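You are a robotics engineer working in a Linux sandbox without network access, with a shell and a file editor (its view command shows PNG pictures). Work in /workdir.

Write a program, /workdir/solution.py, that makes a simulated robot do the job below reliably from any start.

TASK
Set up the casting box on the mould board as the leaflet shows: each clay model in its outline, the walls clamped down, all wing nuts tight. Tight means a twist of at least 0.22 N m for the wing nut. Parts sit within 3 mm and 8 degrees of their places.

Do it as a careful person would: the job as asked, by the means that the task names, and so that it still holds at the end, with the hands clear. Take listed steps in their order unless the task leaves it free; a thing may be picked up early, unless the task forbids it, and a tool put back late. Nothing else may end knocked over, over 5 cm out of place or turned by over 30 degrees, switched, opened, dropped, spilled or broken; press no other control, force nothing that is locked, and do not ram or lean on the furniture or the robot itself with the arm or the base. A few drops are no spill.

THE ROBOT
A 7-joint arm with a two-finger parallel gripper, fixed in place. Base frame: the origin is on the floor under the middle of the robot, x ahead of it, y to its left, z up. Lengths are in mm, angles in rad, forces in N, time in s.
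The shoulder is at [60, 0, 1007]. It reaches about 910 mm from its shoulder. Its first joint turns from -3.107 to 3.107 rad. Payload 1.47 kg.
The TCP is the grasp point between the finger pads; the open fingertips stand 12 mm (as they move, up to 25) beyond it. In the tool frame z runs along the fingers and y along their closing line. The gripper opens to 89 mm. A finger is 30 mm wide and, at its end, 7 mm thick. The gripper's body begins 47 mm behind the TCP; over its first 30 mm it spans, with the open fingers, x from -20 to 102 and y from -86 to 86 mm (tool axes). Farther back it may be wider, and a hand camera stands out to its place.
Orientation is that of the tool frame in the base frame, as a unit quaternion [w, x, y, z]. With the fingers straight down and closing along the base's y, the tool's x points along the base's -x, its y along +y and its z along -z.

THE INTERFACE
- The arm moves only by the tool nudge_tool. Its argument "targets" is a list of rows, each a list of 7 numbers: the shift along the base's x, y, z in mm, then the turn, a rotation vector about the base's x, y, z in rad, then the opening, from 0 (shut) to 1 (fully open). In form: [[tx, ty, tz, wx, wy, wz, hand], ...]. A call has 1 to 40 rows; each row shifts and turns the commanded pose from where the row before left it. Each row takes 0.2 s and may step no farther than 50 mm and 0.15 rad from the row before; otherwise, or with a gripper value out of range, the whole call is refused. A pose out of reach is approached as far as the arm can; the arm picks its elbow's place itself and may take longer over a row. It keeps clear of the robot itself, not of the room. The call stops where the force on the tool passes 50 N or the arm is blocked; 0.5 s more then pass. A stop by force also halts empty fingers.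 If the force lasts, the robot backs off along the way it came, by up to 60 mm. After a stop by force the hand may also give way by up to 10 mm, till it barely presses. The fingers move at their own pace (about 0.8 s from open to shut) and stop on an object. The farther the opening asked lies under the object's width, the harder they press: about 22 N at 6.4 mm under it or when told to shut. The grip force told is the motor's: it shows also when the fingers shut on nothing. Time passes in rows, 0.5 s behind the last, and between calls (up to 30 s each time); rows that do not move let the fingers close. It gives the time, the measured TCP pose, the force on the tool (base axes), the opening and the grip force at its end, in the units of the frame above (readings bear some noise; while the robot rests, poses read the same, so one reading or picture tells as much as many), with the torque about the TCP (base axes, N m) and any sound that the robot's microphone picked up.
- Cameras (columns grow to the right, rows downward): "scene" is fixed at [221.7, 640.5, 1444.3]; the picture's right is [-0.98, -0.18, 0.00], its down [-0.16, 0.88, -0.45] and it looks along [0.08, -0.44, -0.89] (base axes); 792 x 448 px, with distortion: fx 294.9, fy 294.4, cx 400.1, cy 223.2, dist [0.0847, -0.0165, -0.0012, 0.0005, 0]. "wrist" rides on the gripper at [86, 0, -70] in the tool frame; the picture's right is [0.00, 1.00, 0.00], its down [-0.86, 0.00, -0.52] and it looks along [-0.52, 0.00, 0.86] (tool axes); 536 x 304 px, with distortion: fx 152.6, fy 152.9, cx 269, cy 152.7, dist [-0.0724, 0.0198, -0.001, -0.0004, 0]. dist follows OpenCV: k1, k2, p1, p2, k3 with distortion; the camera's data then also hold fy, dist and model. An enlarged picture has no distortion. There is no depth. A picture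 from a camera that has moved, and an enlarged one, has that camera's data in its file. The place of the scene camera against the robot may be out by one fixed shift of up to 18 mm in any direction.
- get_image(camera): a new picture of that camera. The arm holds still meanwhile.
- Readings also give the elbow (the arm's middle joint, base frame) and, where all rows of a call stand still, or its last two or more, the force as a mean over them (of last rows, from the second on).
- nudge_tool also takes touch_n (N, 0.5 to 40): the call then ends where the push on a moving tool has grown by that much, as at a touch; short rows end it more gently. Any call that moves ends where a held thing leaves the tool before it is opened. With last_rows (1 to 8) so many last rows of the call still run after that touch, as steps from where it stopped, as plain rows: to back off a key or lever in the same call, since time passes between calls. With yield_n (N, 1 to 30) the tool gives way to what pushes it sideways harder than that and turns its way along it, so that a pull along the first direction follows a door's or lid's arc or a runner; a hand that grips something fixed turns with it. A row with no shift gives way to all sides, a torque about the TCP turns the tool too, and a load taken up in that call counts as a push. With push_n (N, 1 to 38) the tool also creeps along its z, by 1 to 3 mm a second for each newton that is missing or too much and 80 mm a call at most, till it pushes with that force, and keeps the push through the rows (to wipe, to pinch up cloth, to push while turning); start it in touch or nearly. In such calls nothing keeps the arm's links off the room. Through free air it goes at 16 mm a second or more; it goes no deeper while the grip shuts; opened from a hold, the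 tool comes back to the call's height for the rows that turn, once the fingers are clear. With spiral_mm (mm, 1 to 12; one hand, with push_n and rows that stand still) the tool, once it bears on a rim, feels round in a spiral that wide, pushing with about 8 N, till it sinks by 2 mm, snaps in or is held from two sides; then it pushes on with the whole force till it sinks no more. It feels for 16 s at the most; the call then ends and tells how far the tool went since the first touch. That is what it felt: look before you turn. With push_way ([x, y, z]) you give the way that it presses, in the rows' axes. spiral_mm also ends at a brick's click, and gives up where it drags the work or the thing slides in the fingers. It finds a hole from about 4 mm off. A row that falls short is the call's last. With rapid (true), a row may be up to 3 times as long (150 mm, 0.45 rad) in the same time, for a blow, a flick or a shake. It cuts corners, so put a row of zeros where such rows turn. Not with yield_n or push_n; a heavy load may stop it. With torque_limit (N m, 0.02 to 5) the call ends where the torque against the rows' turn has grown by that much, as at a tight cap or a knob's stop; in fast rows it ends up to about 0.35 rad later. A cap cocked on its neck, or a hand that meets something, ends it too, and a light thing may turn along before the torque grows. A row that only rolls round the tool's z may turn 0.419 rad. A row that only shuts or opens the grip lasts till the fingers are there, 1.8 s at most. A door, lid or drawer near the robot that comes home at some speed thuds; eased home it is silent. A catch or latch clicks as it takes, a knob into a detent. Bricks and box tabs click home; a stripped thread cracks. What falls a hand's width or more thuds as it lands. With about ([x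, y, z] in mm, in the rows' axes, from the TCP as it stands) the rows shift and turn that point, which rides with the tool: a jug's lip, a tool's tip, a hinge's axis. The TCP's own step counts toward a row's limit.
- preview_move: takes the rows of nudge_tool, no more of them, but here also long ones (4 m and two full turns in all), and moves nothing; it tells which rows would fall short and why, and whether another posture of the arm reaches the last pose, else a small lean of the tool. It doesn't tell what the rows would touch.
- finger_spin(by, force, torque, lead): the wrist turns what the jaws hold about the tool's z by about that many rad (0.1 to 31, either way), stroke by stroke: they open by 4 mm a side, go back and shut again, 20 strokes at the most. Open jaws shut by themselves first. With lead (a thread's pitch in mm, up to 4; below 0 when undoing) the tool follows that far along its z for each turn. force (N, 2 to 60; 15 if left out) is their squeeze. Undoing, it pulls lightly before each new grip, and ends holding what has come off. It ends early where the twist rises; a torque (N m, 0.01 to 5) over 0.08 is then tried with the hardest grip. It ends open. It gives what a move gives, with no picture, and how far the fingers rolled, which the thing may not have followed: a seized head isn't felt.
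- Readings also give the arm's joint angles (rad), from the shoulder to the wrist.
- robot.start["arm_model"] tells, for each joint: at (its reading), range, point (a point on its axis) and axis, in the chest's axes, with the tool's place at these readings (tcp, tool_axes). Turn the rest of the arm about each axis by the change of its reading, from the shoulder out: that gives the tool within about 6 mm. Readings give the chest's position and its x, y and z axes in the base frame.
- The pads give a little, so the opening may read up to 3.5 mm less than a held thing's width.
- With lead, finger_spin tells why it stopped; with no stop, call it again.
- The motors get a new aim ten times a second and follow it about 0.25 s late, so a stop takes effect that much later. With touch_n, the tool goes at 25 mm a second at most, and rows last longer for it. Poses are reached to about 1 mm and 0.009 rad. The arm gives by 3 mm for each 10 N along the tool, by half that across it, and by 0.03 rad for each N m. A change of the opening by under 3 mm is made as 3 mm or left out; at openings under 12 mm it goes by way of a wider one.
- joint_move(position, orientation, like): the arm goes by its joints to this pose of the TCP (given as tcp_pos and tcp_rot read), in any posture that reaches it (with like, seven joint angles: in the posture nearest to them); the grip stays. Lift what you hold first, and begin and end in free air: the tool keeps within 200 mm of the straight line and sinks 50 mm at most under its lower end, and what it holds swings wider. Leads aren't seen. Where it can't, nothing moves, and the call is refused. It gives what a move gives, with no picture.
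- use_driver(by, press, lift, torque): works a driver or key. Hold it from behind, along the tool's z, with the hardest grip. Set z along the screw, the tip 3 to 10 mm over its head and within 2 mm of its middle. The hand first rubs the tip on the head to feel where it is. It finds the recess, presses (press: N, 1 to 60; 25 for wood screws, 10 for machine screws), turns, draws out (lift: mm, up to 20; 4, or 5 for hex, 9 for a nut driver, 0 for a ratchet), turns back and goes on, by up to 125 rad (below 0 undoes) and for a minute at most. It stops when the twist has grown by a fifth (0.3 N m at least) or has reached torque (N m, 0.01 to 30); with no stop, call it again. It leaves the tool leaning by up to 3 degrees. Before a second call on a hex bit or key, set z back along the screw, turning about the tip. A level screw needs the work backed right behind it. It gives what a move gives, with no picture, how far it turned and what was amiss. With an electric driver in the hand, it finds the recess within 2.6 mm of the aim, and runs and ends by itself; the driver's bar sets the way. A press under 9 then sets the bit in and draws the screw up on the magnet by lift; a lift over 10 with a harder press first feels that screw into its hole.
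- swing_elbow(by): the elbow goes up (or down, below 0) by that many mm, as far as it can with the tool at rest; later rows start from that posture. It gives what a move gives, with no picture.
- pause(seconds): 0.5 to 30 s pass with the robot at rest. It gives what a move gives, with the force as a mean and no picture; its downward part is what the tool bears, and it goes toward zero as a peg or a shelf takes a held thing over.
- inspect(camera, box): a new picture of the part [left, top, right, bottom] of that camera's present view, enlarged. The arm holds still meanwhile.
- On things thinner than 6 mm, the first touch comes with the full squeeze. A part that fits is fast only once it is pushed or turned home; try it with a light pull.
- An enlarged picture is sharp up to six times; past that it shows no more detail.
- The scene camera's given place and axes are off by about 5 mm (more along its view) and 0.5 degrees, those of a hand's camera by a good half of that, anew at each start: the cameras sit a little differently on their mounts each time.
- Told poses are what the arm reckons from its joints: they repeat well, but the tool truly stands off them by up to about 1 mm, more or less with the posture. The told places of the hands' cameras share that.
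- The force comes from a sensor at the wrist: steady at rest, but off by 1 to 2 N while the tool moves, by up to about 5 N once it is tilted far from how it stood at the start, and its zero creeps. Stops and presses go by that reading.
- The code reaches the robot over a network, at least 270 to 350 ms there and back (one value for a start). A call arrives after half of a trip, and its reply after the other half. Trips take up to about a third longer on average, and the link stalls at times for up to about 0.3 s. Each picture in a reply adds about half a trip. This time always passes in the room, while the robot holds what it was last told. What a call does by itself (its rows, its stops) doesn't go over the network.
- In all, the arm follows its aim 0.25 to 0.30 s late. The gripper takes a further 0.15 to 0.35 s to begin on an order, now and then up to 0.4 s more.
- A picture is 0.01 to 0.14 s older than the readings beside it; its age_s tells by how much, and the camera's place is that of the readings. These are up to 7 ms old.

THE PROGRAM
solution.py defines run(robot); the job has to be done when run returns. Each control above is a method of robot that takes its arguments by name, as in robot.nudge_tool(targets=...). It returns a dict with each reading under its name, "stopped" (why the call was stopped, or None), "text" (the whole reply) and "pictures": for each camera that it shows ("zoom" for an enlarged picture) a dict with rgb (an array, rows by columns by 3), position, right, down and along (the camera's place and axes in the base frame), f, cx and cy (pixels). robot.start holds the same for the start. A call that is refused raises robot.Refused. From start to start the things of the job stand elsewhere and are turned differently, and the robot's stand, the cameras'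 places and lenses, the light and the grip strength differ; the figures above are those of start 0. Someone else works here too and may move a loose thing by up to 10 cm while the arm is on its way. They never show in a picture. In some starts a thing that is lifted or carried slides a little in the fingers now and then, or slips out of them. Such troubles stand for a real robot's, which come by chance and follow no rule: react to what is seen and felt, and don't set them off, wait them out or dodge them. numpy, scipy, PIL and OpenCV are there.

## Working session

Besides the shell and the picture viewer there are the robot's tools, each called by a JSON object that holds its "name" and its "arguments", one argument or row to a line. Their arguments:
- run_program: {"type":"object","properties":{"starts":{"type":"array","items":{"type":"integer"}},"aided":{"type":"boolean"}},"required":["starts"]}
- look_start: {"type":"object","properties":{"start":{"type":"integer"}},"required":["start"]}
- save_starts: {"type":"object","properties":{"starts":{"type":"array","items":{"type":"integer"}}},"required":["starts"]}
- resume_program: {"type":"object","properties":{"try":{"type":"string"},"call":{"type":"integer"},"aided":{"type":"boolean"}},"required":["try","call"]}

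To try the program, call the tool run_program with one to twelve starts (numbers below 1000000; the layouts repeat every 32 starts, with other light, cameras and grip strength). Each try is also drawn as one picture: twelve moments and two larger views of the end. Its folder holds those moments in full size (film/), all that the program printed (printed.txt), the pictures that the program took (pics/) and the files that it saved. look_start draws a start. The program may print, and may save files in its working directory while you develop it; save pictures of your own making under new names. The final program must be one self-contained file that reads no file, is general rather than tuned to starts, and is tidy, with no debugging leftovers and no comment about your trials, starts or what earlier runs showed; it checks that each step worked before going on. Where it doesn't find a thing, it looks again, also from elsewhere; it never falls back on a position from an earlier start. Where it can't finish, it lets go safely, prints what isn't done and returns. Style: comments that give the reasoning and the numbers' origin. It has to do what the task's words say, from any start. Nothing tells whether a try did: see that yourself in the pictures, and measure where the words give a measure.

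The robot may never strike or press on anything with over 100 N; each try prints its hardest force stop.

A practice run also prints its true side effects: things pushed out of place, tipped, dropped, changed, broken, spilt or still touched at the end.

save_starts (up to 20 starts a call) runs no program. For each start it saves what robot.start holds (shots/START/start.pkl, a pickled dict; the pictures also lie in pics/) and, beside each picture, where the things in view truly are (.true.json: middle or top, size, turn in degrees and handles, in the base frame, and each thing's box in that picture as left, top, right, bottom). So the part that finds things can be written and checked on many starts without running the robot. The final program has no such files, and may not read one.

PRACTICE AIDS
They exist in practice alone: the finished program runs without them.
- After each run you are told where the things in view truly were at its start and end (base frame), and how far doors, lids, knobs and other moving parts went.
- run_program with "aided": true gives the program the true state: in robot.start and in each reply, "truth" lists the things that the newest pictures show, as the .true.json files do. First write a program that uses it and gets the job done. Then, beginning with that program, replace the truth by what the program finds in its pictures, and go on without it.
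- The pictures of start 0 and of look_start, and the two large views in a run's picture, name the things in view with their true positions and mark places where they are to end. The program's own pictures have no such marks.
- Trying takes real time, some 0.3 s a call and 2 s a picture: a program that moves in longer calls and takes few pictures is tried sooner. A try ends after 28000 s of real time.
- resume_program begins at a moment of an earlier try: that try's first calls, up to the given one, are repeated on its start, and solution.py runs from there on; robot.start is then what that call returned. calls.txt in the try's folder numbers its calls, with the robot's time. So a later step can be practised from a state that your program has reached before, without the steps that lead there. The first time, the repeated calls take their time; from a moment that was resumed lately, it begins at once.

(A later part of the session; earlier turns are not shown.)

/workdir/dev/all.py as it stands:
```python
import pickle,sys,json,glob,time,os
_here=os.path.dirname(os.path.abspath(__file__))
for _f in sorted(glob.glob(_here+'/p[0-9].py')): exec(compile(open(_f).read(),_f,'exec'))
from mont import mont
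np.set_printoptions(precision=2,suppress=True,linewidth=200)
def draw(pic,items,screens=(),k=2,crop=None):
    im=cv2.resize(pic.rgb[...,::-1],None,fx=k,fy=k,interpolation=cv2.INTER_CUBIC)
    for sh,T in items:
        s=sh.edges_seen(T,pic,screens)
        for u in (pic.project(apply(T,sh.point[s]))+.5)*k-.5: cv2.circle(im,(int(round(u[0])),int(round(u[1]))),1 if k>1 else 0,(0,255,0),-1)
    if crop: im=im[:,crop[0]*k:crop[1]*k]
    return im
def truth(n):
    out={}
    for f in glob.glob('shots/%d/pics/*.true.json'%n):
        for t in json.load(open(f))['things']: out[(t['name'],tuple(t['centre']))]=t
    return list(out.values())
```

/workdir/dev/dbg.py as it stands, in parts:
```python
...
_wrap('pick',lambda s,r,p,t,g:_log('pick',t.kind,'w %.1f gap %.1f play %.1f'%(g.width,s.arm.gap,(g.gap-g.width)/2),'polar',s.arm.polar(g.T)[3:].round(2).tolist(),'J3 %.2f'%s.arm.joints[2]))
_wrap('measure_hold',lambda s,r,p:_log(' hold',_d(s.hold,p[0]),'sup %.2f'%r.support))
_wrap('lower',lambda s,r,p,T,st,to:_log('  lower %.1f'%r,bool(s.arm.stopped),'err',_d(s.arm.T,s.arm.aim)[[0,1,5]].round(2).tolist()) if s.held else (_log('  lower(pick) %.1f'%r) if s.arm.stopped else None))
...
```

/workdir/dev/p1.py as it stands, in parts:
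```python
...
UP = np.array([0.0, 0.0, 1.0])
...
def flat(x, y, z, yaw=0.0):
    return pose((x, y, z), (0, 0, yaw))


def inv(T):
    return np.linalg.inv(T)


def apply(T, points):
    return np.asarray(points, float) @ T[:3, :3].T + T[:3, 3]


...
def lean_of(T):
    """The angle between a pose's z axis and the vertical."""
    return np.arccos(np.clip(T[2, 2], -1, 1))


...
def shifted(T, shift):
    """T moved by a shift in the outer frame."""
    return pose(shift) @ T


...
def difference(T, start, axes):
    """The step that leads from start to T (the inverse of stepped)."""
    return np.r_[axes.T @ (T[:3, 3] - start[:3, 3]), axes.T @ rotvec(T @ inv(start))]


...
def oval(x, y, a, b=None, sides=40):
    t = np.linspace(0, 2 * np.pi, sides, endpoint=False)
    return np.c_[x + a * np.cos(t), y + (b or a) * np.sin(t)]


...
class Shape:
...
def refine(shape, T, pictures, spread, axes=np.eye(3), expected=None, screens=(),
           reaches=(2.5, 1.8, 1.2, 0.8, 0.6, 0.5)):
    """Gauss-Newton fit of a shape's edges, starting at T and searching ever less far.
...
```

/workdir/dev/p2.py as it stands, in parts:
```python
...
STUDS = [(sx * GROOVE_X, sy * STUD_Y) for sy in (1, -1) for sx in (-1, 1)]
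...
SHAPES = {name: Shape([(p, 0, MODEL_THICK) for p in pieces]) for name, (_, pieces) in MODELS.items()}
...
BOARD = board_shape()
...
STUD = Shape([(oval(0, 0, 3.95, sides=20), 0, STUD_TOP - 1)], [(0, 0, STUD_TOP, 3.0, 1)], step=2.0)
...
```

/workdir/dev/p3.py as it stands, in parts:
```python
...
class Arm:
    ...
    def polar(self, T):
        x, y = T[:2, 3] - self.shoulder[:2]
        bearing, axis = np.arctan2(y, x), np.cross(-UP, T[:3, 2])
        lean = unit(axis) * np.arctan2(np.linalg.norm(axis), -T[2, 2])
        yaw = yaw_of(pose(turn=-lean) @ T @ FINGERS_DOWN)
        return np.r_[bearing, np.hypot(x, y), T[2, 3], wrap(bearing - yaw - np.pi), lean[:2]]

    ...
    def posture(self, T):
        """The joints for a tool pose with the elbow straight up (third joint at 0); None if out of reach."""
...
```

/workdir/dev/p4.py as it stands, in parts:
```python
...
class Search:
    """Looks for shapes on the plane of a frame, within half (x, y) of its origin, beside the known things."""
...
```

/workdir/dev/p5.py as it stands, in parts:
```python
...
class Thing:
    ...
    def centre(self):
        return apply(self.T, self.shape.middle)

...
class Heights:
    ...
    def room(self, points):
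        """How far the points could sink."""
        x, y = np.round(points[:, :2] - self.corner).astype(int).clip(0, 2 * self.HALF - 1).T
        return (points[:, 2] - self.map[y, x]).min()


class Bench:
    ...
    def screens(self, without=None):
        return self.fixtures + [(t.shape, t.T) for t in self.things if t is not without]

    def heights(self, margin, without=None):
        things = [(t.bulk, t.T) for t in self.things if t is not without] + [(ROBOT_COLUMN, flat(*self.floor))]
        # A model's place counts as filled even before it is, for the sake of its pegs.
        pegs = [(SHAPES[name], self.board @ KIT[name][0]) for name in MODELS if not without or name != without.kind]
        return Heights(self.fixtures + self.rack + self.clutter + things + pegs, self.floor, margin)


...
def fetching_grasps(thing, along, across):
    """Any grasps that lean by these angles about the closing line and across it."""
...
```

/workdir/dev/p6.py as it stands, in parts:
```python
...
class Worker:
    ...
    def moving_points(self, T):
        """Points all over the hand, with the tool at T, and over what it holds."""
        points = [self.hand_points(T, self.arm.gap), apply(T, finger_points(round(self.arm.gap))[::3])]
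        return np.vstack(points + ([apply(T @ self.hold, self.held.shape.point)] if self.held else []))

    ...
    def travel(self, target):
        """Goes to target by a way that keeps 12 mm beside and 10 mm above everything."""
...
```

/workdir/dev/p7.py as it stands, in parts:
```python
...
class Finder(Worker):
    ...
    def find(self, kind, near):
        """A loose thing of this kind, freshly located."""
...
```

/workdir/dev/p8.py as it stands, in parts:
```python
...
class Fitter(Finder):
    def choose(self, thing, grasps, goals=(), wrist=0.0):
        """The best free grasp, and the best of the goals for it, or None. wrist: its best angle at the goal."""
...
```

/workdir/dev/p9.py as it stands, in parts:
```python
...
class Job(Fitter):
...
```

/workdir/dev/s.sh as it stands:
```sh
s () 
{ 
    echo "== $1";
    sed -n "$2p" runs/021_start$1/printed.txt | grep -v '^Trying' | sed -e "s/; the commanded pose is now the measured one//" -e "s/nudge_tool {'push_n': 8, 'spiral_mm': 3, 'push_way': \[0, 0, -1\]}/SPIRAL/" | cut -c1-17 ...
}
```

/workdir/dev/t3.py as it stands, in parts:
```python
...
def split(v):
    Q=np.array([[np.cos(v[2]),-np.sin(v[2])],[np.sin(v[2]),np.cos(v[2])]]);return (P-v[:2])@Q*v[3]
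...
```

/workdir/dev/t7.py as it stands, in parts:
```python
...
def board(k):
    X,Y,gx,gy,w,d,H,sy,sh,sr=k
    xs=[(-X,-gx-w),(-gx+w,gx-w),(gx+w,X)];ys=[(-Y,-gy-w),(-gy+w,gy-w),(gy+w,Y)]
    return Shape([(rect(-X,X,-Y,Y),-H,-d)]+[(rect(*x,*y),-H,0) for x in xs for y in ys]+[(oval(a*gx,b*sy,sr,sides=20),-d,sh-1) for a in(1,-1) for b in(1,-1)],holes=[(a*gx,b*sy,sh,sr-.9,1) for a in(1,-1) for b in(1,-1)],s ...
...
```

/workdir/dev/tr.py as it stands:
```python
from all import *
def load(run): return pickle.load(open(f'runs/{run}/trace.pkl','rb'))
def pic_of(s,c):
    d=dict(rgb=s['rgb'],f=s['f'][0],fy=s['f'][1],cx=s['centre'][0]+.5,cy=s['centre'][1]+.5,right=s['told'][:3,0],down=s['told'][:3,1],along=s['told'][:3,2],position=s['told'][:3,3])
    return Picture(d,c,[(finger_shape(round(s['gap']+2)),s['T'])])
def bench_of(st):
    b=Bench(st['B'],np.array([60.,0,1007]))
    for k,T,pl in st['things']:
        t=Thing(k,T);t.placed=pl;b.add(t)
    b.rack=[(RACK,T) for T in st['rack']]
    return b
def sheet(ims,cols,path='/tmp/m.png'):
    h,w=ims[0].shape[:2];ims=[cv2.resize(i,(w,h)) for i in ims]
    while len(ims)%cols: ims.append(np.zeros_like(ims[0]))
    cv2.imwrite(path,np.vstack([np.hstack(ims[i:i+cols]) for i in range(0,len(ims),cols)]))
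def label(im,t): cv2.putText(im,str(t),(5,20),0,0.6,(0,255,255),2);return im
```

```bash
cd /workdir && source dev/s.sh; grep -n 'long wall' runs/021_start5/printed.txt | head -3; s 5 52,100
```

```text
53: 127  286 locate long wall True [414.7 252.4 772. ] moved 0.6 merit [1.01, 0.64] r 435
54: 132  300 pick long wall w 8.7 gap 8.7 play 7.0 polar [-0.89, -0.0, 0.0] J3 -0.03
64: 147  370 locate long wall True [513.6 -47.2 783.6] moved 6.3 merit [0.49, 0.48] r 456
== 5
 124  280 == installed owl
 127  286 locate long wall True [414.7 252.4 772. ] moved 0.6 merit [1.01, 0.64] r 435
 132  300 pick long wall w 8.7 gap 8.7 play 7.0 polar [-0.89, -0.0, 0.0] J3 -0.03
 134  309  hold [-1.4 -0.2  1.  -0.1  0.7 -0. ] sup 0.71
 136  313   lower 9.1 True err [0.28, 0.61, 0.18]
 137  314   lower 9.1 True err [0.48, 0.31, 0.18]
 138  323   ! SPIRAL stopped in row 2: it sank and bears again, or is held from two sides [] gap 9.1 F [1.4, 0.6, -0.9]
 140  342   ! SPIRAL  [] gap 9.1 F [-3.4, 2.5, 9.2]
 141  358   ! SPIRAL  [] gap 9.1 F [1.3, -0.5, 8.4]
 141  358  seated [-4.6  0.2  0.8  2.7 -0.3 -0. ] F [ 1.3 -0.5  8.4]
 143  363   FAILED the arm didn't arrive: it fell short
 147  370 locate long wall True [513.6 -47.2 783.6] moved 6.3 merit [0.49, 0.48] r 456
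 152  386 pick long wall w 10.1 gap 9.1 play 6.0 polar [1.45, 0.0, 0.0] J3 -0.21
 154  396   lower 5.7 True err [0.1, -0.04, 0.0]
 156  400  aside [623.3 205.4 853.3]
 158  404 locate long wall True [624.  204.7 771.5] moved 0.2 merit [1.04, 0.85] r 600
 163  418 pick long wall w 8.7 gap 8.7 play 7.0 polar [-1.17, -0.0, 0.0] J3 0.39
 165  425  hold [ 3.2 -0.1  3.1 -0.   0.6 -0. ] sup 0.79
 167  430   lower 6.3 True err [0.34, -0.2, 0.04]
 168  431   lower 5.9 True err [0.34, 0.1, 0.04]
 168  431  seated [ 0.3  0.3  1.9  0.1 -0.3  0.1] F [-0.3  0.   0.2]
 171  435  sits long wall True [-0.1  0.   0.  -0.   0.   0. ] sup 0.89
 171  435 == installed long wall
 174  441 locate long wall True [368.7 253.9 772.1] moved 0.5 merit [1.04, 0.65] r 400
 179  454 pick long wall w 8.9 gap 8.7 play 7.0 polar [-0.82, -0.0, 0.0] J3 -0.12
 181  462  hold [-0.2  0.1 -0.2  0.   0.4 -0.1] sup 0.78
 183  466   lower 5.3 True err [0.06, 0.03, -0.09]
 184  468   lower 4.8 True err [-0.04, -0.07, -0.09]
 184  468  seated [ 0.1 -0.   0.7  0.1 -0.1 -0.2] F [ 0.1  0.2 -0.5]
 187  471  sits long wall True [-0.1  0.5  0.1  0.   0.  -0.1] sup 0.91
 187  471 == installed long wall
 189  476 locate short wall True [322.4 255.5 771.9] moved 0.8 merit [1.1, 0.66] r 366
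 194  490 pick short wall w 8.8 gap 8.7 play 7.0 polar [-0.74, -0.0, 0.0] J3 -0.15
 196  494  hold [-1.2 -0.   0.1 -0.  -0.2 -0.2] sup 0.68
 198  502   lower 5.0 True err [-0.25, 0.06, 0.15]
 199  504   lower 4.2 True err [0.35, 0.06, 0.15]
 199  504  seated [ 0.4  0.1  0.2  0.2 -0.1  0.2] F [-0.4  0.   0.1]
 202  508  sits short wall True [-0.4  0.3  0.   0.1 -0.   0.1] sup 0.86
 202  508 == installed short wall
 204  513 locate short wall True [276.3 256.9 772. ] moved 0.5 merit [1.22, 0.77] r 336
 209  527 pick short wall w 8.7 gap 8.7 play 7.0 polar [-0.64, -0.0, 0.0] J3 -0.23
 211  531  hold [-0.4 -0.1 -0.2 -0.1 -0.  -0.1] sup 0.82
 213  540   lower 4.1 True err [0.4, -0.18, -0.11]
 213  540  seated [ 0.3 -0.4  0.1 -0.2  0.  -0.2] F [ 0.3  0.  -0.6]
 216  544  sits short wall True [ 2.  -0.1  0.1 -0.  -0.   0. ] sup 0.73
 216  544 == installed short wall
 218  547 locate bar True [516.9 266.5 746.3] moved 0.7 merit [0.97, 0.72] r 529
 223  560 pick bar w 24.0 gap 23.9 play 7.0 polar [-1.14, -0.0, -0.0] J3 -0.04
```

```bash
cd /workdir && cat > dev/t_stud.py <<'E'
from tr import *
import re
ims=[]
for n in (1,2,4,5,7,8):
    tr=load(f'021_start{n}');log=open(f'runs/021_start{n}/printed.txt').read().split('\n')
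    sts=tr['states'];keys=sorted(k for k in sts if k!='survey')
    for s in tr['shots']:
        if s['kind'] in sys.argv[1:]:
            st=sts[max(k for k in keys if k<=s['call'])];b=bench_of(st);pic=pic_of(s,st['c'])
            sh=SHAPES[s['kind']];exp=s['T']@s['hold']
            i=next(i for i,l in enumerate(log) if l.split()[:1]==[str(s['call'])] and 'hold' in l)
            out=' '.join(re.sub(r'.*lower ([-\d.]+).*',r'\1',l) for l in log[i+1:i+3] if 'lower' in l)
            seated=next((re.search(r'\[.*?\]',l).group(0) for l in log[i+1:i+8] if 'seated' in l),'')
            scr=[(t.shape,t.T) for t in b.things if t.placed]+[(sh,exp)]
            if s['kind']=='nut':
                S=min((b.board@flat(x,y,0) for x,y in STUDS),key=lambda T:np.linalg.norm(T[:2,3]-exp[:2,3]))
                f=refine(STUD,S,[pic],(2,2,.1,.002,.002,.01),screens=scr)
                g=refine(sh,exp,[pic],(2.5,1,.7,.02,.02,.1),s['T'][:3,:3])
                print(n,s['call'],'stud(tool)',difference(f.T,S,s['T'][:3,:3])[:2],'(board)',difference(f.T,S,b.board[:3,:3])[:2],'sup %.2f'%f.support,f.count,out,seated)
                ims.append(label(draw(pic,[(STUD,f.T)],scr,k=1),f"{n} {s['call']}"))
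            else:
                f=refine(BOARD,b.board,[pic],(2,2,.1,.001,.001,.003),b.board[:3,:3],screens=scr+b.fixtures[1:])
                print(n,s['call'],'board',difference(f.T,b.board,b.board[:3,:3])*[1,1,1,57,57,57],'sup %.2f'%f.support,f.count,out,seated)
                ims.append(label(draw(pic,[(BOARD,f.T)],scr,k=1),f"{n} {s['call']}"))
sheet(ims[::2][:9],3)
E
python3 dev/t_stud.py nut; cp /tmp/m.png /tmp/m1.png; python3 dev/t_stud.py 'long wall'
```

```text
1 297 stud(tool) [ 0.04 -0.33] (board) [ 0.32 -0.07] sup 0.85 47 9.1 4.0 [ 1.2  0.   0.   0.  -0.1 -0. ]
1 349 stud(tool) [ 0.09 -0.27] (board) [ 0.17 -0.23] sup 0.94 48 14.1 4.0 [ 0.4 -0.6  0.   0.1 -0.1 -0. ]
1 407 stud(tool) [-0.19  0.21] (board) [-0.2   0.21] sup 0.98 45 4.2 [-0.2  0.2  0.2  0.2  0.1 -0.1]
1 458 stud(tool) [0.43 0.11] (board) [-0.34 -0.28] sup 0.87 47 14.0 13.4 [ 0.3 -0.6 -0.4 -0.  -0.4 -0.2]
2 370 stud(tool) [-0.14 -0.12] (board) [0.16 0.09] sup 0.93 45 4.4 [-0.  -0.3  0.4 -0.  -0.2 -0.1]
2 425 stud(tool) [-0.48 -0.13] (board) [0.38 0.32] sup 0.95 41 4.5 [ 0.2  0.4  0.5 -0.1 -0.2 -0. ]
2 481 stud(tool) [-0.53  0.  ] (board) [0.05 0.53] sup 0.95 42 4.5 [ 0.1  0.2  0.5 -0.1 -0.1 -0.1]
2 544 stud(tool) [-0.36  0.  ] (board) [0.2 0.3] sup 0.93 41 3.7 [ 0.   0.6 -0.3 -0.1 -0.1  0.1]
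4 329 stud(tool) [ 0.38 -0.17] (board) [ 0.1  -0.41] sup 0.90 50 15.4 15.2 [-0.3 -1.4 -0.1  0.5 -0.   0.2]
4 370 stud(tool) [0.55 0.11] (board) [-0.15 -0.53] sup 0.79 48 14.4 14.4 
7 326 stud(tool) [0.08 0.23] (board) [-0.24  0.  ] sup 0.91 45 3.8 [-0.1  0.1 -0.2 -0.   0.1  0.1]
7 379 stud(tool) [0.53 0.2 ] (board) [-0.47 -0.32] sup 0.94 49 4.1 [-0.1 -0.3  0.1 -0.  -0.3 -0.2]
7 435 stud(tool) [-0.31  0.14] (board) [-0.03  0.34] sup 0.90 42 4.5 [-0.1 -0.   0.5 -0.  -0.  -0. ]
7 492 stud(tool) [-0.13  0.26] (board) [-0.2   0.21] sup 0.80 44 16.3 16.3 
8 309 stud(tool) [ 0.38 -0.17] (board) [ 0.13 -0.39] sup 0.96 51 14.3 13.8 
8 358 stud(tool) [ 0.38 -0.04] (board) [ 0.01 -0.38] sup 0.73 49 19.3 18.9 
8 398 stud(tool) [ 0.42 -0.05] (board) [ 0.01 -0.42] sup 0.88 48 18.6 18.1 
8 444 stud(tool) [ 0.19 -0.28] (board) [ 0.25 -0.23] sup 0.88 48 16.9 16.7 
8 466 stud(tool) [ 0.38 -0.29] (board) [ 0.26 -0.41] sup 0.80 49 16.4 16.4 
1 133 board [ 0.27  0.1  -0.07  0.   -0.06  0.06] sup 0.90 658 4.9 4.9 [-0.1 -0.1  0.9  0.   0.1  0.2]
1 148 board [-0.1  -0.01  0.35  0.01 -0.07  0.03] sup 0.86 406 5.6 5.1 [-0.3 -0.4  1.1  0.1 -0.1  0.1]
2 142 board [-0.24  0.03  0.05 -0.05 -0.02  0.04] sup 0.89 653 7.3 4.6 [-0.6  0.7  0.5  0.2 -0.4  0.1]
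2 167 board [-0.11 -0.1   0.13 -0.01 -0.03  0.03] sup 0.82 421 5.0 4.2 [ 0.4  0.1  0.1  0.1 -0.5 -0. ]
4 148 board [-0.12  0.05  0.14 -0.11 -0.04  0.05] sup 0.85 666 4.9 4.9 [ 0.6 -0.1  0.8  0.2 -0.4  0.1]
4 164 board [-0.07  0.03  0.39  0.01 -0.05  0.07] sup 0.86 398 5.1 5.1 [ 0.6  0.2  1.  -0.1 -0.2 -0.2]
5 134 board [ 0.07  0.29  0.26 -0.14  0.06  0.05] sup 0.65 631 9.1 9.1 [-4.6  0.2  0.8  2.7 -0.3 -0. ]
5 165 board [-0.13  0.31  0.26 -0.16  0.05  0.03] sup 0.60 635 6.3 5.9 [ 0.3  0.3  1.9  0.1 -0.3  0.1]
5 181 board [ 0.25 -0.36  0.18 -0.01  0.01  0.  ] sup 0.67 392 5.3 4.8 [ 0.1 -0.   0.7  0.1 -0.1 -0.2]
7 130 board [-0.43  0.09 -0.01 -0.02 -0.06  0.06] sup 0.87 657 4.8 4.5 [ 0.3  0.2  0.4 -0.  -0.5  0.1]
7 155 board [-0.31 -0.21  0.17  0.01 -0.06  0.01] sup 0.82 440 9.8 8.9 [ 0.1 -1.   0.7  2.7  0.2  0.3]
8 132 board [-0.33 -0.19 -0.06  0.   -0.07  0.05] sup 0.93 648 4.1 [ 0.1  0.5  0.1  0.1 -0.1  0.1]
8 146 board [-0.12 -0.36  0.36 -0.   -0.07  0.04] sup 0.91 393 8.6 5.0 [ 0.2 -0.4  0.9 -0.2 -0.3  0.1]
```

View /tmp/m1.png

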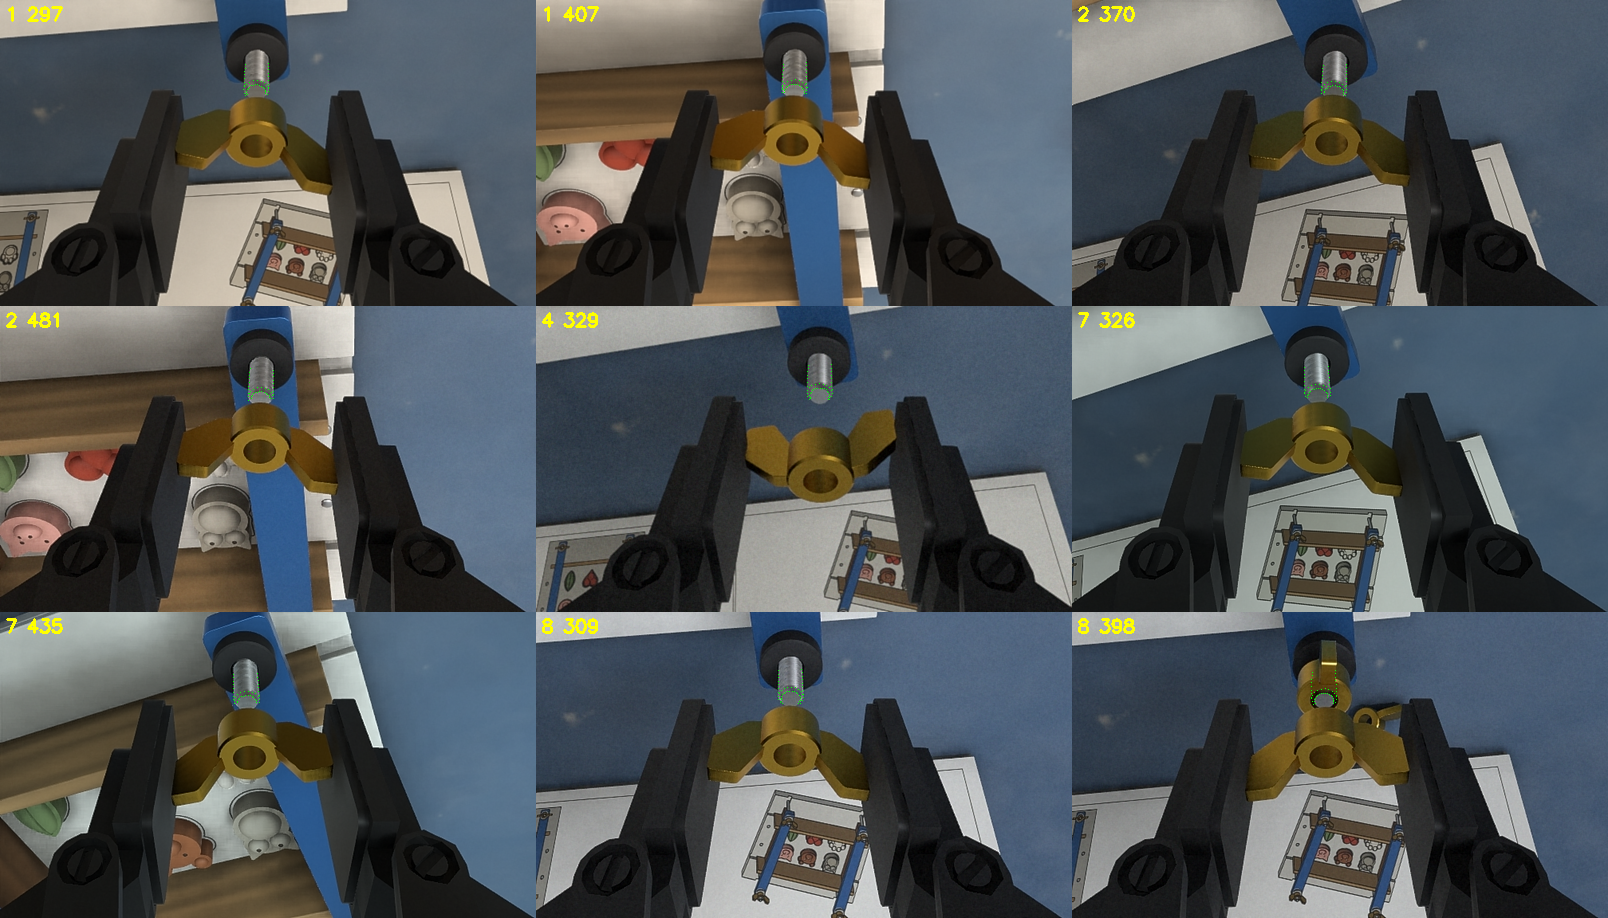

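```bash
cd /workdir && source dev/s.sh; s 3 1,10; s 4 133,200 | cut -c1-140; sed -n 412,418p runs/021_start4/calls.txt | cut -c1-300; ls runs/021_start4 runs/021_start4/film
```

```text
== 3
  15   42 cal [ 2.2 -0.1  0.3] [-0.36, -0.3, 0.19] [417.  275.  757.9] -45.13
  15   42   FAILED no free way for the hand
Stopped, because no free way for the hand. Not done: a owl, a bear, a pig, a paw, a heart, a leaf, a long wall, a long wall, a short wall, a short wall, a bar, a bar, a w
  17   46 end, cpu 6
== 4
 290  716 == installed washer
 292  720 locate nut True [580.7 -30.1 747.9] moved 0.2 merit [1.14, 1.0] r 521
 297  732 pick nut w 41.4 gap 40.9 play 6.0 polar [0.21, 0.0, 0.0] J3 0.09
 299  740   lower 8.3 True err [0.31, -0.19, -0.11]
 301  744  aside [599.8 -26.6 824.8]
 303  748 locate nut True [600.4 -27.5 747.9] moved 1.0 merit [1.06, 1.0] r 541
 308  762 pick nut w 41.5 gap 40.5 play 7.0 polar [-1.27, -0.0, 0.0] J3 0.32
 312  777   FAILED the nut slipped out of the fingers
 315  786   ! nudge_tool {}  ['heard: thud'] gap 12.0 F [0.0, 0.6, 0.1]
 322  798 locate nut True [ 540.6 -251.9  750.5] moved 4.6 merit [1.09, 0.75] r 543
 322  798 locate nut True [ 540.6 -251.9  750.5] moved 102.6 merit [1.09, 0.75] r 543
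 327  811 pick nut w 41.8 gap 41.2 play 7.0 polar [-1.23, -0.0, 0.0] J3 0.10
 329  817  hold [-0.   0.2 -9.7 -0.4  0.5 14. ] sup 0.81
 331  821   lower 15.4 True err [0.3, -0.01, 0.05]
 332  823   lower 15.2 True err [0.3, 0.09, 0.05]
 333  828   ! SPIRAL stopped in row 2: it sank and bears again, or is held from two sides [] gap 41.2 F [0.5, 0.5, 0.0]
 334  830  seated [-0.3 -1.4 -0.1  0.5 -0.   0.2] F [ 0.1  0.7 -0.3]
 337  841   FAILED the nut slipped out of the fingers
 347  872 locate nut False [507.9 150.3 840.8] moved 0.0 merit [0.73, 0.7] r 472
 349  881 locate nut True [ 486.8 -134.5  748. ] moved 0.6 merit [1.09, 0.8] r 447
 354  897 pick nut w 41.5 gap 40.9 play 4.0 polar [2.57, 0.0, -0.0] J3 -0.14
 358  913   lower 8.6 True err [0.59, 0.0, 0.05]
 361  921  stood [ 494.5 -329.5  750.4] [-0.6  0.3 -0.1  1.9  0.   0.9 -0. ]
 363  923 locate nut True [ 493.7 -329.9  750.5] moved 0.9 merit [1.23, 0.66] r 545
 368  934 pick nut w 41.8 gap 41.2 play 7.0 polar [0.09, 0.0, 0.0] J3 -0.07
 370  942  hold [-0.4 -0.1 -0.   0.2 -0.   0.9] sup 0.95
 372  947   lower 14.4 True err [0.54, -0.18, -0.09]
 373  948   lower 14.4 True err [0.74, -0.18, -0.09]
 374  957   ! SPIRAL stopped in row 2: it sank and bears again, or is held from two sides [] gap 16.7 F [0.8, 0.3, 0.3]
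 375  959   FAILED the nut slipped out of the fingers
 386  989 locate nut True [482.7 118.1 765.9] moved 11.4 merit [0.99, 0.94] r 439
 386  989 locate nut True [482.7 118.1 765.9] moved 78.5 merit [0.99, 0.94] r 439
 389  998 locate nut True [ 605.8 -246.   747.9] moved 1.5 merit [1.12, 1.06] r 599
 394 1012 pick nut w 41.4 gap 40.9 play 6.0 polar [-1.4, -0.0, 0.0] J3 0.21
 396 1018   lower 7.8 True err [0.3, -0.09, 0.0]
 398 1021  aside [ 613.  -233.2  824.2]
 400 1025 locate nut True [ 613.7 -233.3  748. ] moved 0.7 merit [1.16, 1.08] r 601
 405 1038 pick nut w 41.5 gap 40.9 play 7.0 polar [-1.39, -0.0, 0.0] J3 0.21
 409 1052   lower 7.6 True err [0.41, -0.16, 0.08]
 412 1061  stood [ 659.1 -289.2  750.4] [-0.4  0.8 -0.   1.2  0.   1.2 -0. ]
 414 1063 locate nut True [ 657.9 -289.8  750.5] moved 1.3 merit [1.14, 0.69] r 664
 416 1069   ! nudge_tool {} stopped in row 12: the force on the tool passed its limit at 50 N (the readings are from after the stop) [] gap 
 416 1069   FAILED the arm didn't arrive: stopped in row 12: the force on the tool passed its limit at 50 N (the readings are from after the
 420 1076 locate nut True [ 285.  -315.7  747.8] moved 0.1 merit [1.21, 1.05] r 388
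 425 1088 pick nut w 41.5 gap 40.9 play 7.0 polar [-0.05, 0.0, 0.0] J3 -0.19
 429 1100   FAILED the nut slipped out of the fingers
 432 1109   ! nudge_tool {}  ['heard: thud'] gap 12.0 F [-0.1, 1.0, -0.6]
 441 1132 locate nut False [ 465.1 -341.4  753.3] moved 0.0 merit [0.68, 0.68] r 530
 445 1142 locate nut True [ 657.6 -290.   750.4] moved 0.3 merit [0.91, 0.66] r 664
 449 1154   FAILED the jaws shut to 16 mm, the nut measures 42
 453 1162 locate nut True [482.3 118.2 765.6] moved 1.2 merit [1.0, 0.97] r 438
 467 1205 locate nut False [ 659.2 -294.6  750.4] moved 0.0 merit [0.71, 0.66] r 668
 467 1205 locate nut False [ 659.2 -294.6  750.4] moved 4.8 merit [0.71, 0.66] r 668
 467 1205   FAILED the nut can't be taken where it lies
 477 1236 locate nut False [ 659.2 -294.6  750.4] moved 0.0 merit [0.68, 0.65] r 668
 479 1243 locate nut True [482.9 118.2 766. ] moved 1.3 merit [1.0, 0.91] r 439
 479 1243   FAILED the nut can't be taken where it lies
Stopped, because the nut can't be taken where it lies. Not done: a nut, a nut, a nut, a nut, tightening the nuts.
 481 1248 end, cpu 116
412 1060.8 s nudge_tool
413 1063.0 s nudge_tool
414 1063.3 s inspect
415 1065.6 s nudge_tool
416 1068.7 s nudge_tool
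417 1070.4 s nudge_tool
418 1071.9 s nudge_tool
runs/021_start4:
calls.txt
film
film.png
pics
printed.txt
solution.py
trace.pkl

runs/021_start4/film:
00_0s.png
01_49s.png
02_106s.png
03_157s.png
04_228s.png
05_317s.png
06_393s.png
07_552s.png
08_768s.png
09_1010s.png
10_1123s.png
11_1248s.png
```

```bash
cd /workdir && cat > dev/t_m.py <<'E'
from tr import *
run=sys.argv[1];a,b=map(int,sys.argv[2:4])
tr=load(run)
ims=[label(s['rgb'][...,::-1].copy(),s['call']) for s in tr['shots'] if a<=s['call']<=b]
print(len(ims))
sheet(ims[:12],3)
E
python3 dev/t_m.py 021_start4 395 470
```

```text
17
```

View /tmp/m.png

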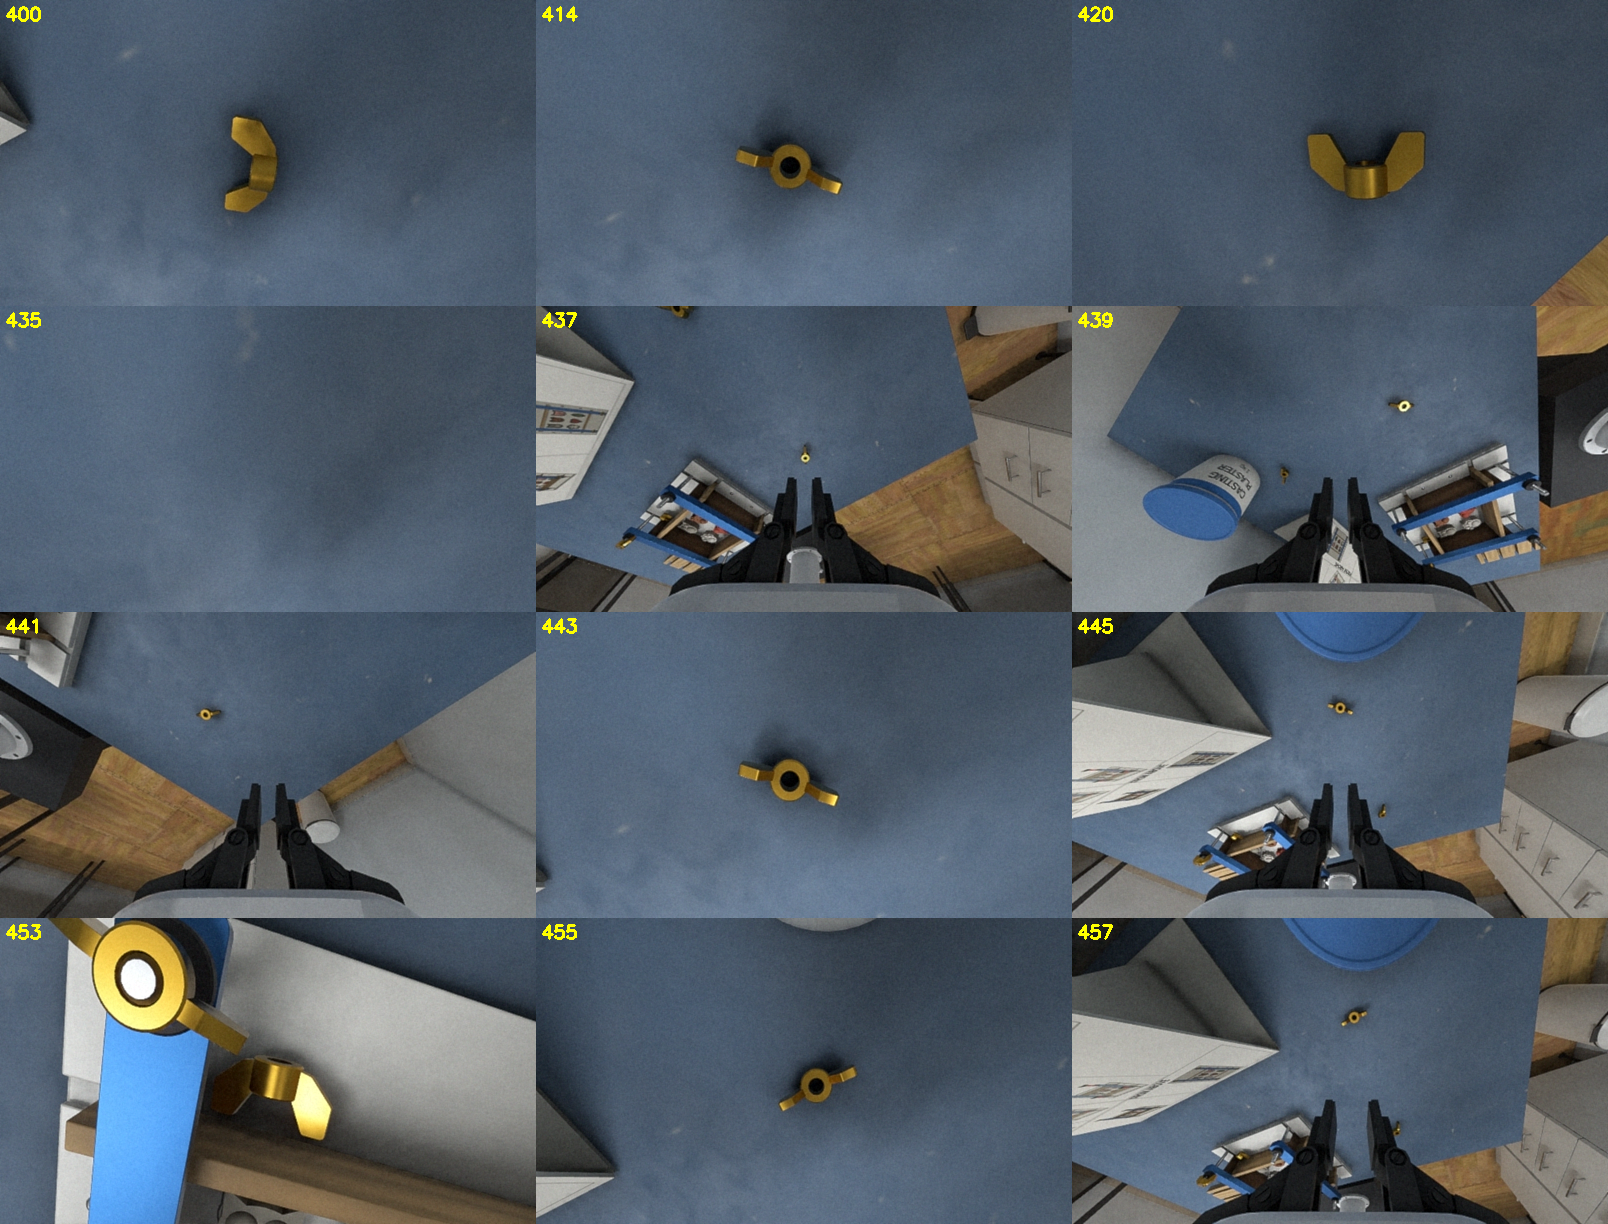

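```bash
cd /workdir && grep -h 'survey missing' runs/021_start*/printed.txt | cut -c1-100 | head -30; cat > dev/t_a.py <<'E'
from tr import *
for n in (1,2,4,5,6,7,8):
    tr=load(f'021_start{n}');st=tr['states'][min(k for k in tr['states'] if k!='survey')]
    print(n,[(k,T[:2,3].round()) for k,T,_ in st['things'] if k in('tub','leaflet')],[(t['name'][:12],t['centre']) for t in truth(n) if 'tub' in t['name'] or 'leaf' in t['name'] and 'let' in t['name']])
tr=load('021_start4');st=tr['states'][412];b=bench_of(st)
print([(t.kind,t.centre.round()) for t in b.things if not t.placed])
E
python3 dev/t_a.py
```

```text
  34   78 survey missing []
  33   73 survey missing []
 608 1599 survey missing []
  32   76 survey missing []
  34   74 survey missing []
  33   79 survey missing ['tub']
  51  137 survey missing ['tub']
  33   77 survey missing []
 526 1415 survey missing ['nut']
 593 1611 survey missing []
 671 1833 survey missing []
  32   72 survey missing []
1 [('leaflet', array([601., 609.])), ('tub', array([898., 331.]))] []
2 [('leaflet', array([705., 558.])), ('tub', array([968., 330.]))] []
4 [('leaflet', array([768.,  58.])), ('tub', array([ 769., -351.]))] []
5 [('leaflet', array([794., -39.])), ('tub', array([ 818., -451.]))] []
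6 [('leaflet', array([898.,  76.]))] []
7 [('leaflet', array([735., 520.])), ('tub', array([1005.,  295.]))] []
8 [('leaflet', array([561., 633.])), ('tub', array([863., 367.]))] []
[('leaflet', array([767.,  58., 874.])), ('tub', array([ 769., -351.,  795.])), ('nut', array([ 285., -316.,  748.])), ('nut', array([483., 118., 766.])), ('nut', array([ 659., -289.,  750.]))]
```

```bash
cd /workdir && cat > dev/t_a.py <<'E'
from tr import *
tr=load('021_start4');st=tr['states'][412];b=bench_of(st)
ims=[]
for s in tr['shots']:
    if s['call'] in (439,445,457): ims.append(draw(pic_of(s,st['c']),[(t.shape,t.T) for t in b.things if t.kind in('tub','leaflet')],k=1))
    if s['call'] in (414,443,455):
        pic=pic_of(s,st['c']);nut=b.things[-1] if b.things[-1].kind=='nut' else None
        nut=[t for t in b.things if t.kind=='nut'][-1]
        nut=min((t for t in b.things if t.kind=='nut'),key=lambda t:np.linalg.norm(t.centre-(659,-289,750)))
        se=Search([pic],flat(*nut.centre[:2],b.table),[50,50],b.screens(nut))
        print(s['call'],s['T'][:3,3],s['gap'],sorted([(round(m,2),T[:3,3].round(),round(lean_of(T),2)) for m,T in se.find('nut',4)],key=lambda r:-r[0])[:2])
        ims.append(draw(pic,[(nut.shape,max(se.find('nut',4),key=lambda r:r[0])[1])],k=1))
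sheet(ims,3)
E
python3 dev/t_a.py; grep -A1 '^ 416' runs/021_start4/printed.txt | head -1
```

```text
414 [ 603.1 -262.9  831.1] 56.0 [(np.float64(1.15), array([ 658., -290.,  740.]), np.float64(0.0)), (np.float64(0.7), array([ 672., -307.,  748.]), np.float64(1.57))]
443 [ 602.3 -262.6  830.7] 12.0 [(np.float64(1.21), array([ 658., -290.,  740.]), np.float64(0.0)), (np.float64(0.69), array([ 662., -305.,  748.]), np.float64(1.57))]
455 [ 602.2 -262.8  831. ] 24.9 [(np.float64(0.83), array([ 659., -294.,  740.]), np.float64(0.0)), (np.float64(0.64), array([ 665., -313.,  748.]), np.float64(1.57))]
 416 1069   ! nudge_tool {} stopped in row 12: the force on the tool passed its limit at 50 N (the readings are from after the stop); the commanded pose is now the measured one [] gap 27.9 F [0.3, 0.9, -0.1]
```

View /tmp/m.png

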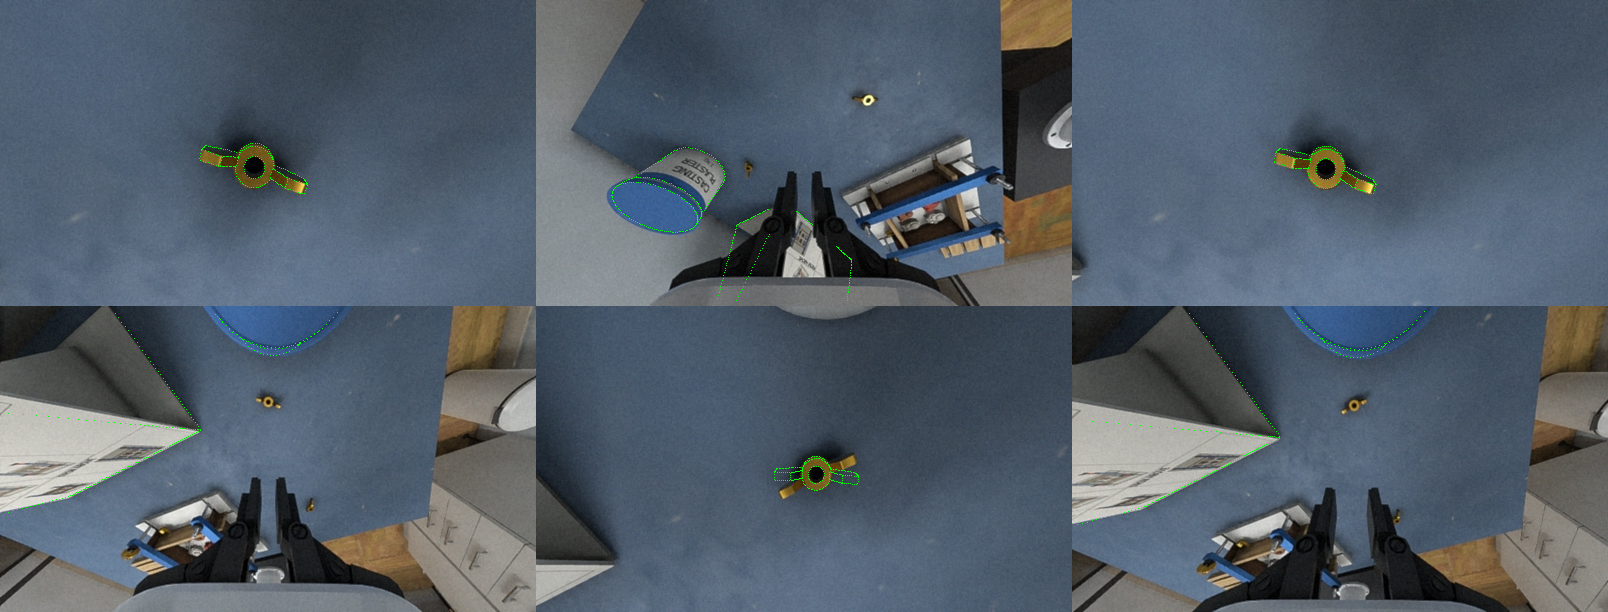

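```bash
cd /workdir && cat > dev/t_a.py <<'E'
from tr import *
tr=load('021_start4');st=tr['states'][412];b=bench_of(st)
tub=[t for t in b.things if t.kind=='tub'][0]
pics=[pic_of(s,st['c']) for s in tr['shots'] if s['call'] in (439,445,457) or s['call']<34]
lid=Shape([(oval(0,0,65),99,110)],step=4.0)
for r in (64,65,66,67,68,69):
    top=Shape([(oval(0,0,r),109.5,110)],step=4.0)
    best=max((refine(top,shifted(tub.T,UP*z),pics,(5,5,8,.001,.001,.001),reaches=(4,3,2,1.5,1)) for z in (0,4,8,12)),key=lambda f:f.support)
    print(r,best.T[:3,3],'%.2f'%best.support,best.count)
class R: pass
r=R();r.start=pickle.load(open('shots/4/start.pkl','rb'));r.Refused=Exception
j=Job(r);j.bench=b;j.correction=st['c']
s=[s for s in tr['shots'] if s['call']==414][0]
j.arm.T=j.arm.aim=s['T']
nut=min((t for t in b.things if t.kind=='nut'),key=lambda t:np.linalg.norm(t.centre-(659,-289,750)))
pic=pic_of(s,st['c']);nut.T=max(Search([pic],flat(*nut.centre[:2],b.table),[50,50],b.screens(nut)).find('nut',4),key=lambda r:r[0])[1]
for along, across in ((0, 0), (0.2, 0), (0.35, 0), (0.5, 0)):
    best=j.choose(nut,fetching_grasps(nut,along,across))
    if best: break
g=best[0];print(along,across,g.gap,j.arm.polar(g.T),j.arm.polar(s['T']))
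j.arm.gap=g.gap
tgt=shifted(g.T,UP*28)
h=b.heights(12)
def fol(poses,**k):
    for i,T in enumerate(poses):
        p=j.moving_points(T);d=np.linalg.norm(p[:,:2]-tub.T[:2,3],axis=1)
        print(i+1,j.arm.polar(T),'room %.0f'%h.room(p),'over tub z',(p[d<69,2].min()-b.table) if (d<69).any() else None,j.arm.posture(T))
    raise SystemExit
j.arm.follow=fol
j.travel(tgt)
E
python3 dev/t_a.py
```

```text
64 [ 768.7  -350.43  739.48] 0.64 373
65 [ 769.69 -351.08  739.45] 0.66 373
66 [ 768.18 -352.48  744.93] 0.66 370
67 [ 769.64 -352.63  743.45] 0.67 365
68 [ 770.84 -352.19  742.81] 0.64 365
69 [ 768.89 -350.73  743.28] 0.71 368
0 0 27.99067632274182 [ -0.45 664.32 770.01  -1.01  -0.     0.  ] [ -0.45 603.25 831.1   -0.    -0.    -0.  ]
1 [ -0.45 610.88 831.1   -0.13  -0.    -0.  ] room 45 over tub z None [-0.45  0.61  0.    1.59  0.    0.94 -0.13]
2 [ -0.45 618.52 831.1   -0.25  -0.    -0.  ] room 45 over tub z 155.52160408472355 [-0.45  0.64  0.    1.54  0.    0.96 -0.25]
3 [ -0.45 626.15 831.1   -0.38  -0.    -0.  ] room 45 over tub z 155.47088826651782 [-0.45  0.67  0.    1.5   0.    0.97 -0.38]
4 [ -0.45 633.78 831.1   -0.5   -0.    -0.  ] room 45 over tub z 155.41557488614683 [-0.45  0.69  0.    1.45  0.    0.99 -0.51]
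5 [ -0.45 641.42 831.1   -0.63  -0.    -0.  ] room 45 over tub z None [-0.45  0.72  0.    1.4   0.    1.01 -0.63]
6 [ -0.45 649.05 831.1   -0.76  -0.    -0.  ] room 45 over tub z None [-0.45  0.75  0.    1.35  0.    1.04 -0.76]
7 [ -0.45 656.69 831.1   -0.88  -0.    -0.  ] room 45 over tub z None [-0.45  0.78  0.    1.3   0.    1.06 -0.88]
8 [ -0.45 664.32 831.1   -1.01  -0.     0.  ] room 24 over tub z 181.1994680324516 [-0.45  0.81  0.    1.24 -0.    1.08 -1.01]
9 [ -0.45 664.32 831.1   -1.01  -0.     0.  ] room 24 over tub z 181.1994680324516 [-0.45  0.81  0.    1.24 -0.    1.08 -1.01]
10 [ -0.45 664.32 798.01  -1.01  -0.     0.  ] room -9 over tub z 148.10570074141071 [-0.45  0.86  0.    1.27 -0.    1.02 -1.01]
11 [ -0.45 664.32 798.01  -1.01  -0.     0.  ] room -9 over tub z 148.10570074141071 [-0.45  0.86  0.    1.27 -0.    1.02 -1.01]
```

```bash
cd /workdir && python3 - <<'E'
import cv2,numpy as np
a=[cv2.imread(f'runs/021_start4/film/{f}.png') for f in ('09_1010s','10_1123s')]
print(a[0].shape)
cv2.imwrite('/tmp/m.png',np.vstack(a))
E
ls runs/021_start4/pics | sed -n '1,3p;$p'; python3 -c "
import pickle;s=pickle.load(open('shots/4/start.pkl','rb'));print(s['pictures']['scene']['position'])"
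```

```text
(400, 640, 3)
000_scene.json
000_scene.png
000_wrist.json
532_zoom.png
[  54.1  489.4 1445.2]
```

View /tmp/m.png

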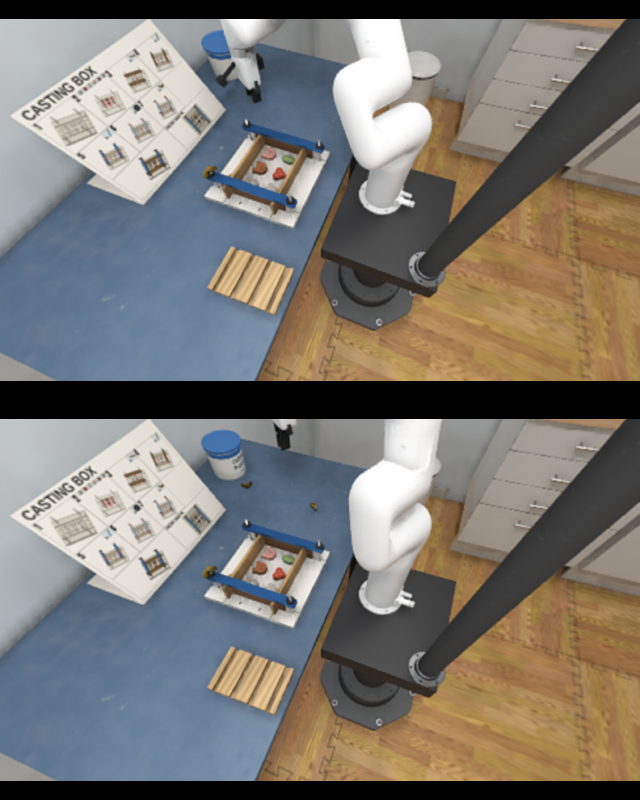

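```bash
cd /workdir && cat > dev/t_a.py <<'E'
from tr import *
for n in (1,2,4,5,6,7,8):
    tr=load(f'021_start{n}');st=tr['states']['survey'];b=bench_of(st)
    print(n,[(t.kind,apply(inv(b.board),t.T[:3,3])[:2].round()) for t in b.things if t.kind in('tub','leaflet')])
tr=load('021_start6');st=tr['states']['survey'];b=bench_of(st)
sh=[s for s in tr['shots'] if 17<s['call']<=33]
pics=[pic_of(s,st['c']) for s in sh][-6:]
se=Search(pics,shifted(b.board@flat(0,130,0),-UP*18),(660,375),[(t.shape,t.T) for t in b.things if t.kind=='leaflet']+b.fixtures)
r=sorted(se.find('tub',6),key=lambda r:-r[0])
print([(round(m,2),apply(inv(b.board),T[:3,3]).round()) for m,T in r])
sheet([draw(p,[(SHAPES['tub'],r[0][1])],k=1) for p in pics],3)
E
python3 dev/t_a.py
```

```text
1 [('leaflet', array([ -6., 366.])), ('tub', array([401., 378.]))]
2 [('leaflet', array([ 54., 353.])), ('tub', array([401., 378.]))]
4 [('leaflet', array([ -9., 377.])), ('tub', array([400., 379.]))]
5 [('leaflet', array([-11., 354.])), ('tub', array([401., 379.]))]
6 [('leaflet', array([ 23., 357.]))]
7 [('leaflet', array([ 51., 348.])), ('tub', array([401., 379.]))]
8 [('leaflet', array([ -1., 355.])), ('tub', array([401., 380.]))]
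[(np.float64(0.69), array([400., 380., -18.])), (np.float64(0.47), array([ 652., -164.,  -18.])), (np.float64(0.26), array([657.,   4., -18.])), (np.float64(0.26), array([-656.,    8.,  -18.])), (np.float64(0.23), array([413., 436., -18.])), (np.float64(0.23), array([399., 440., -18.]))]
```

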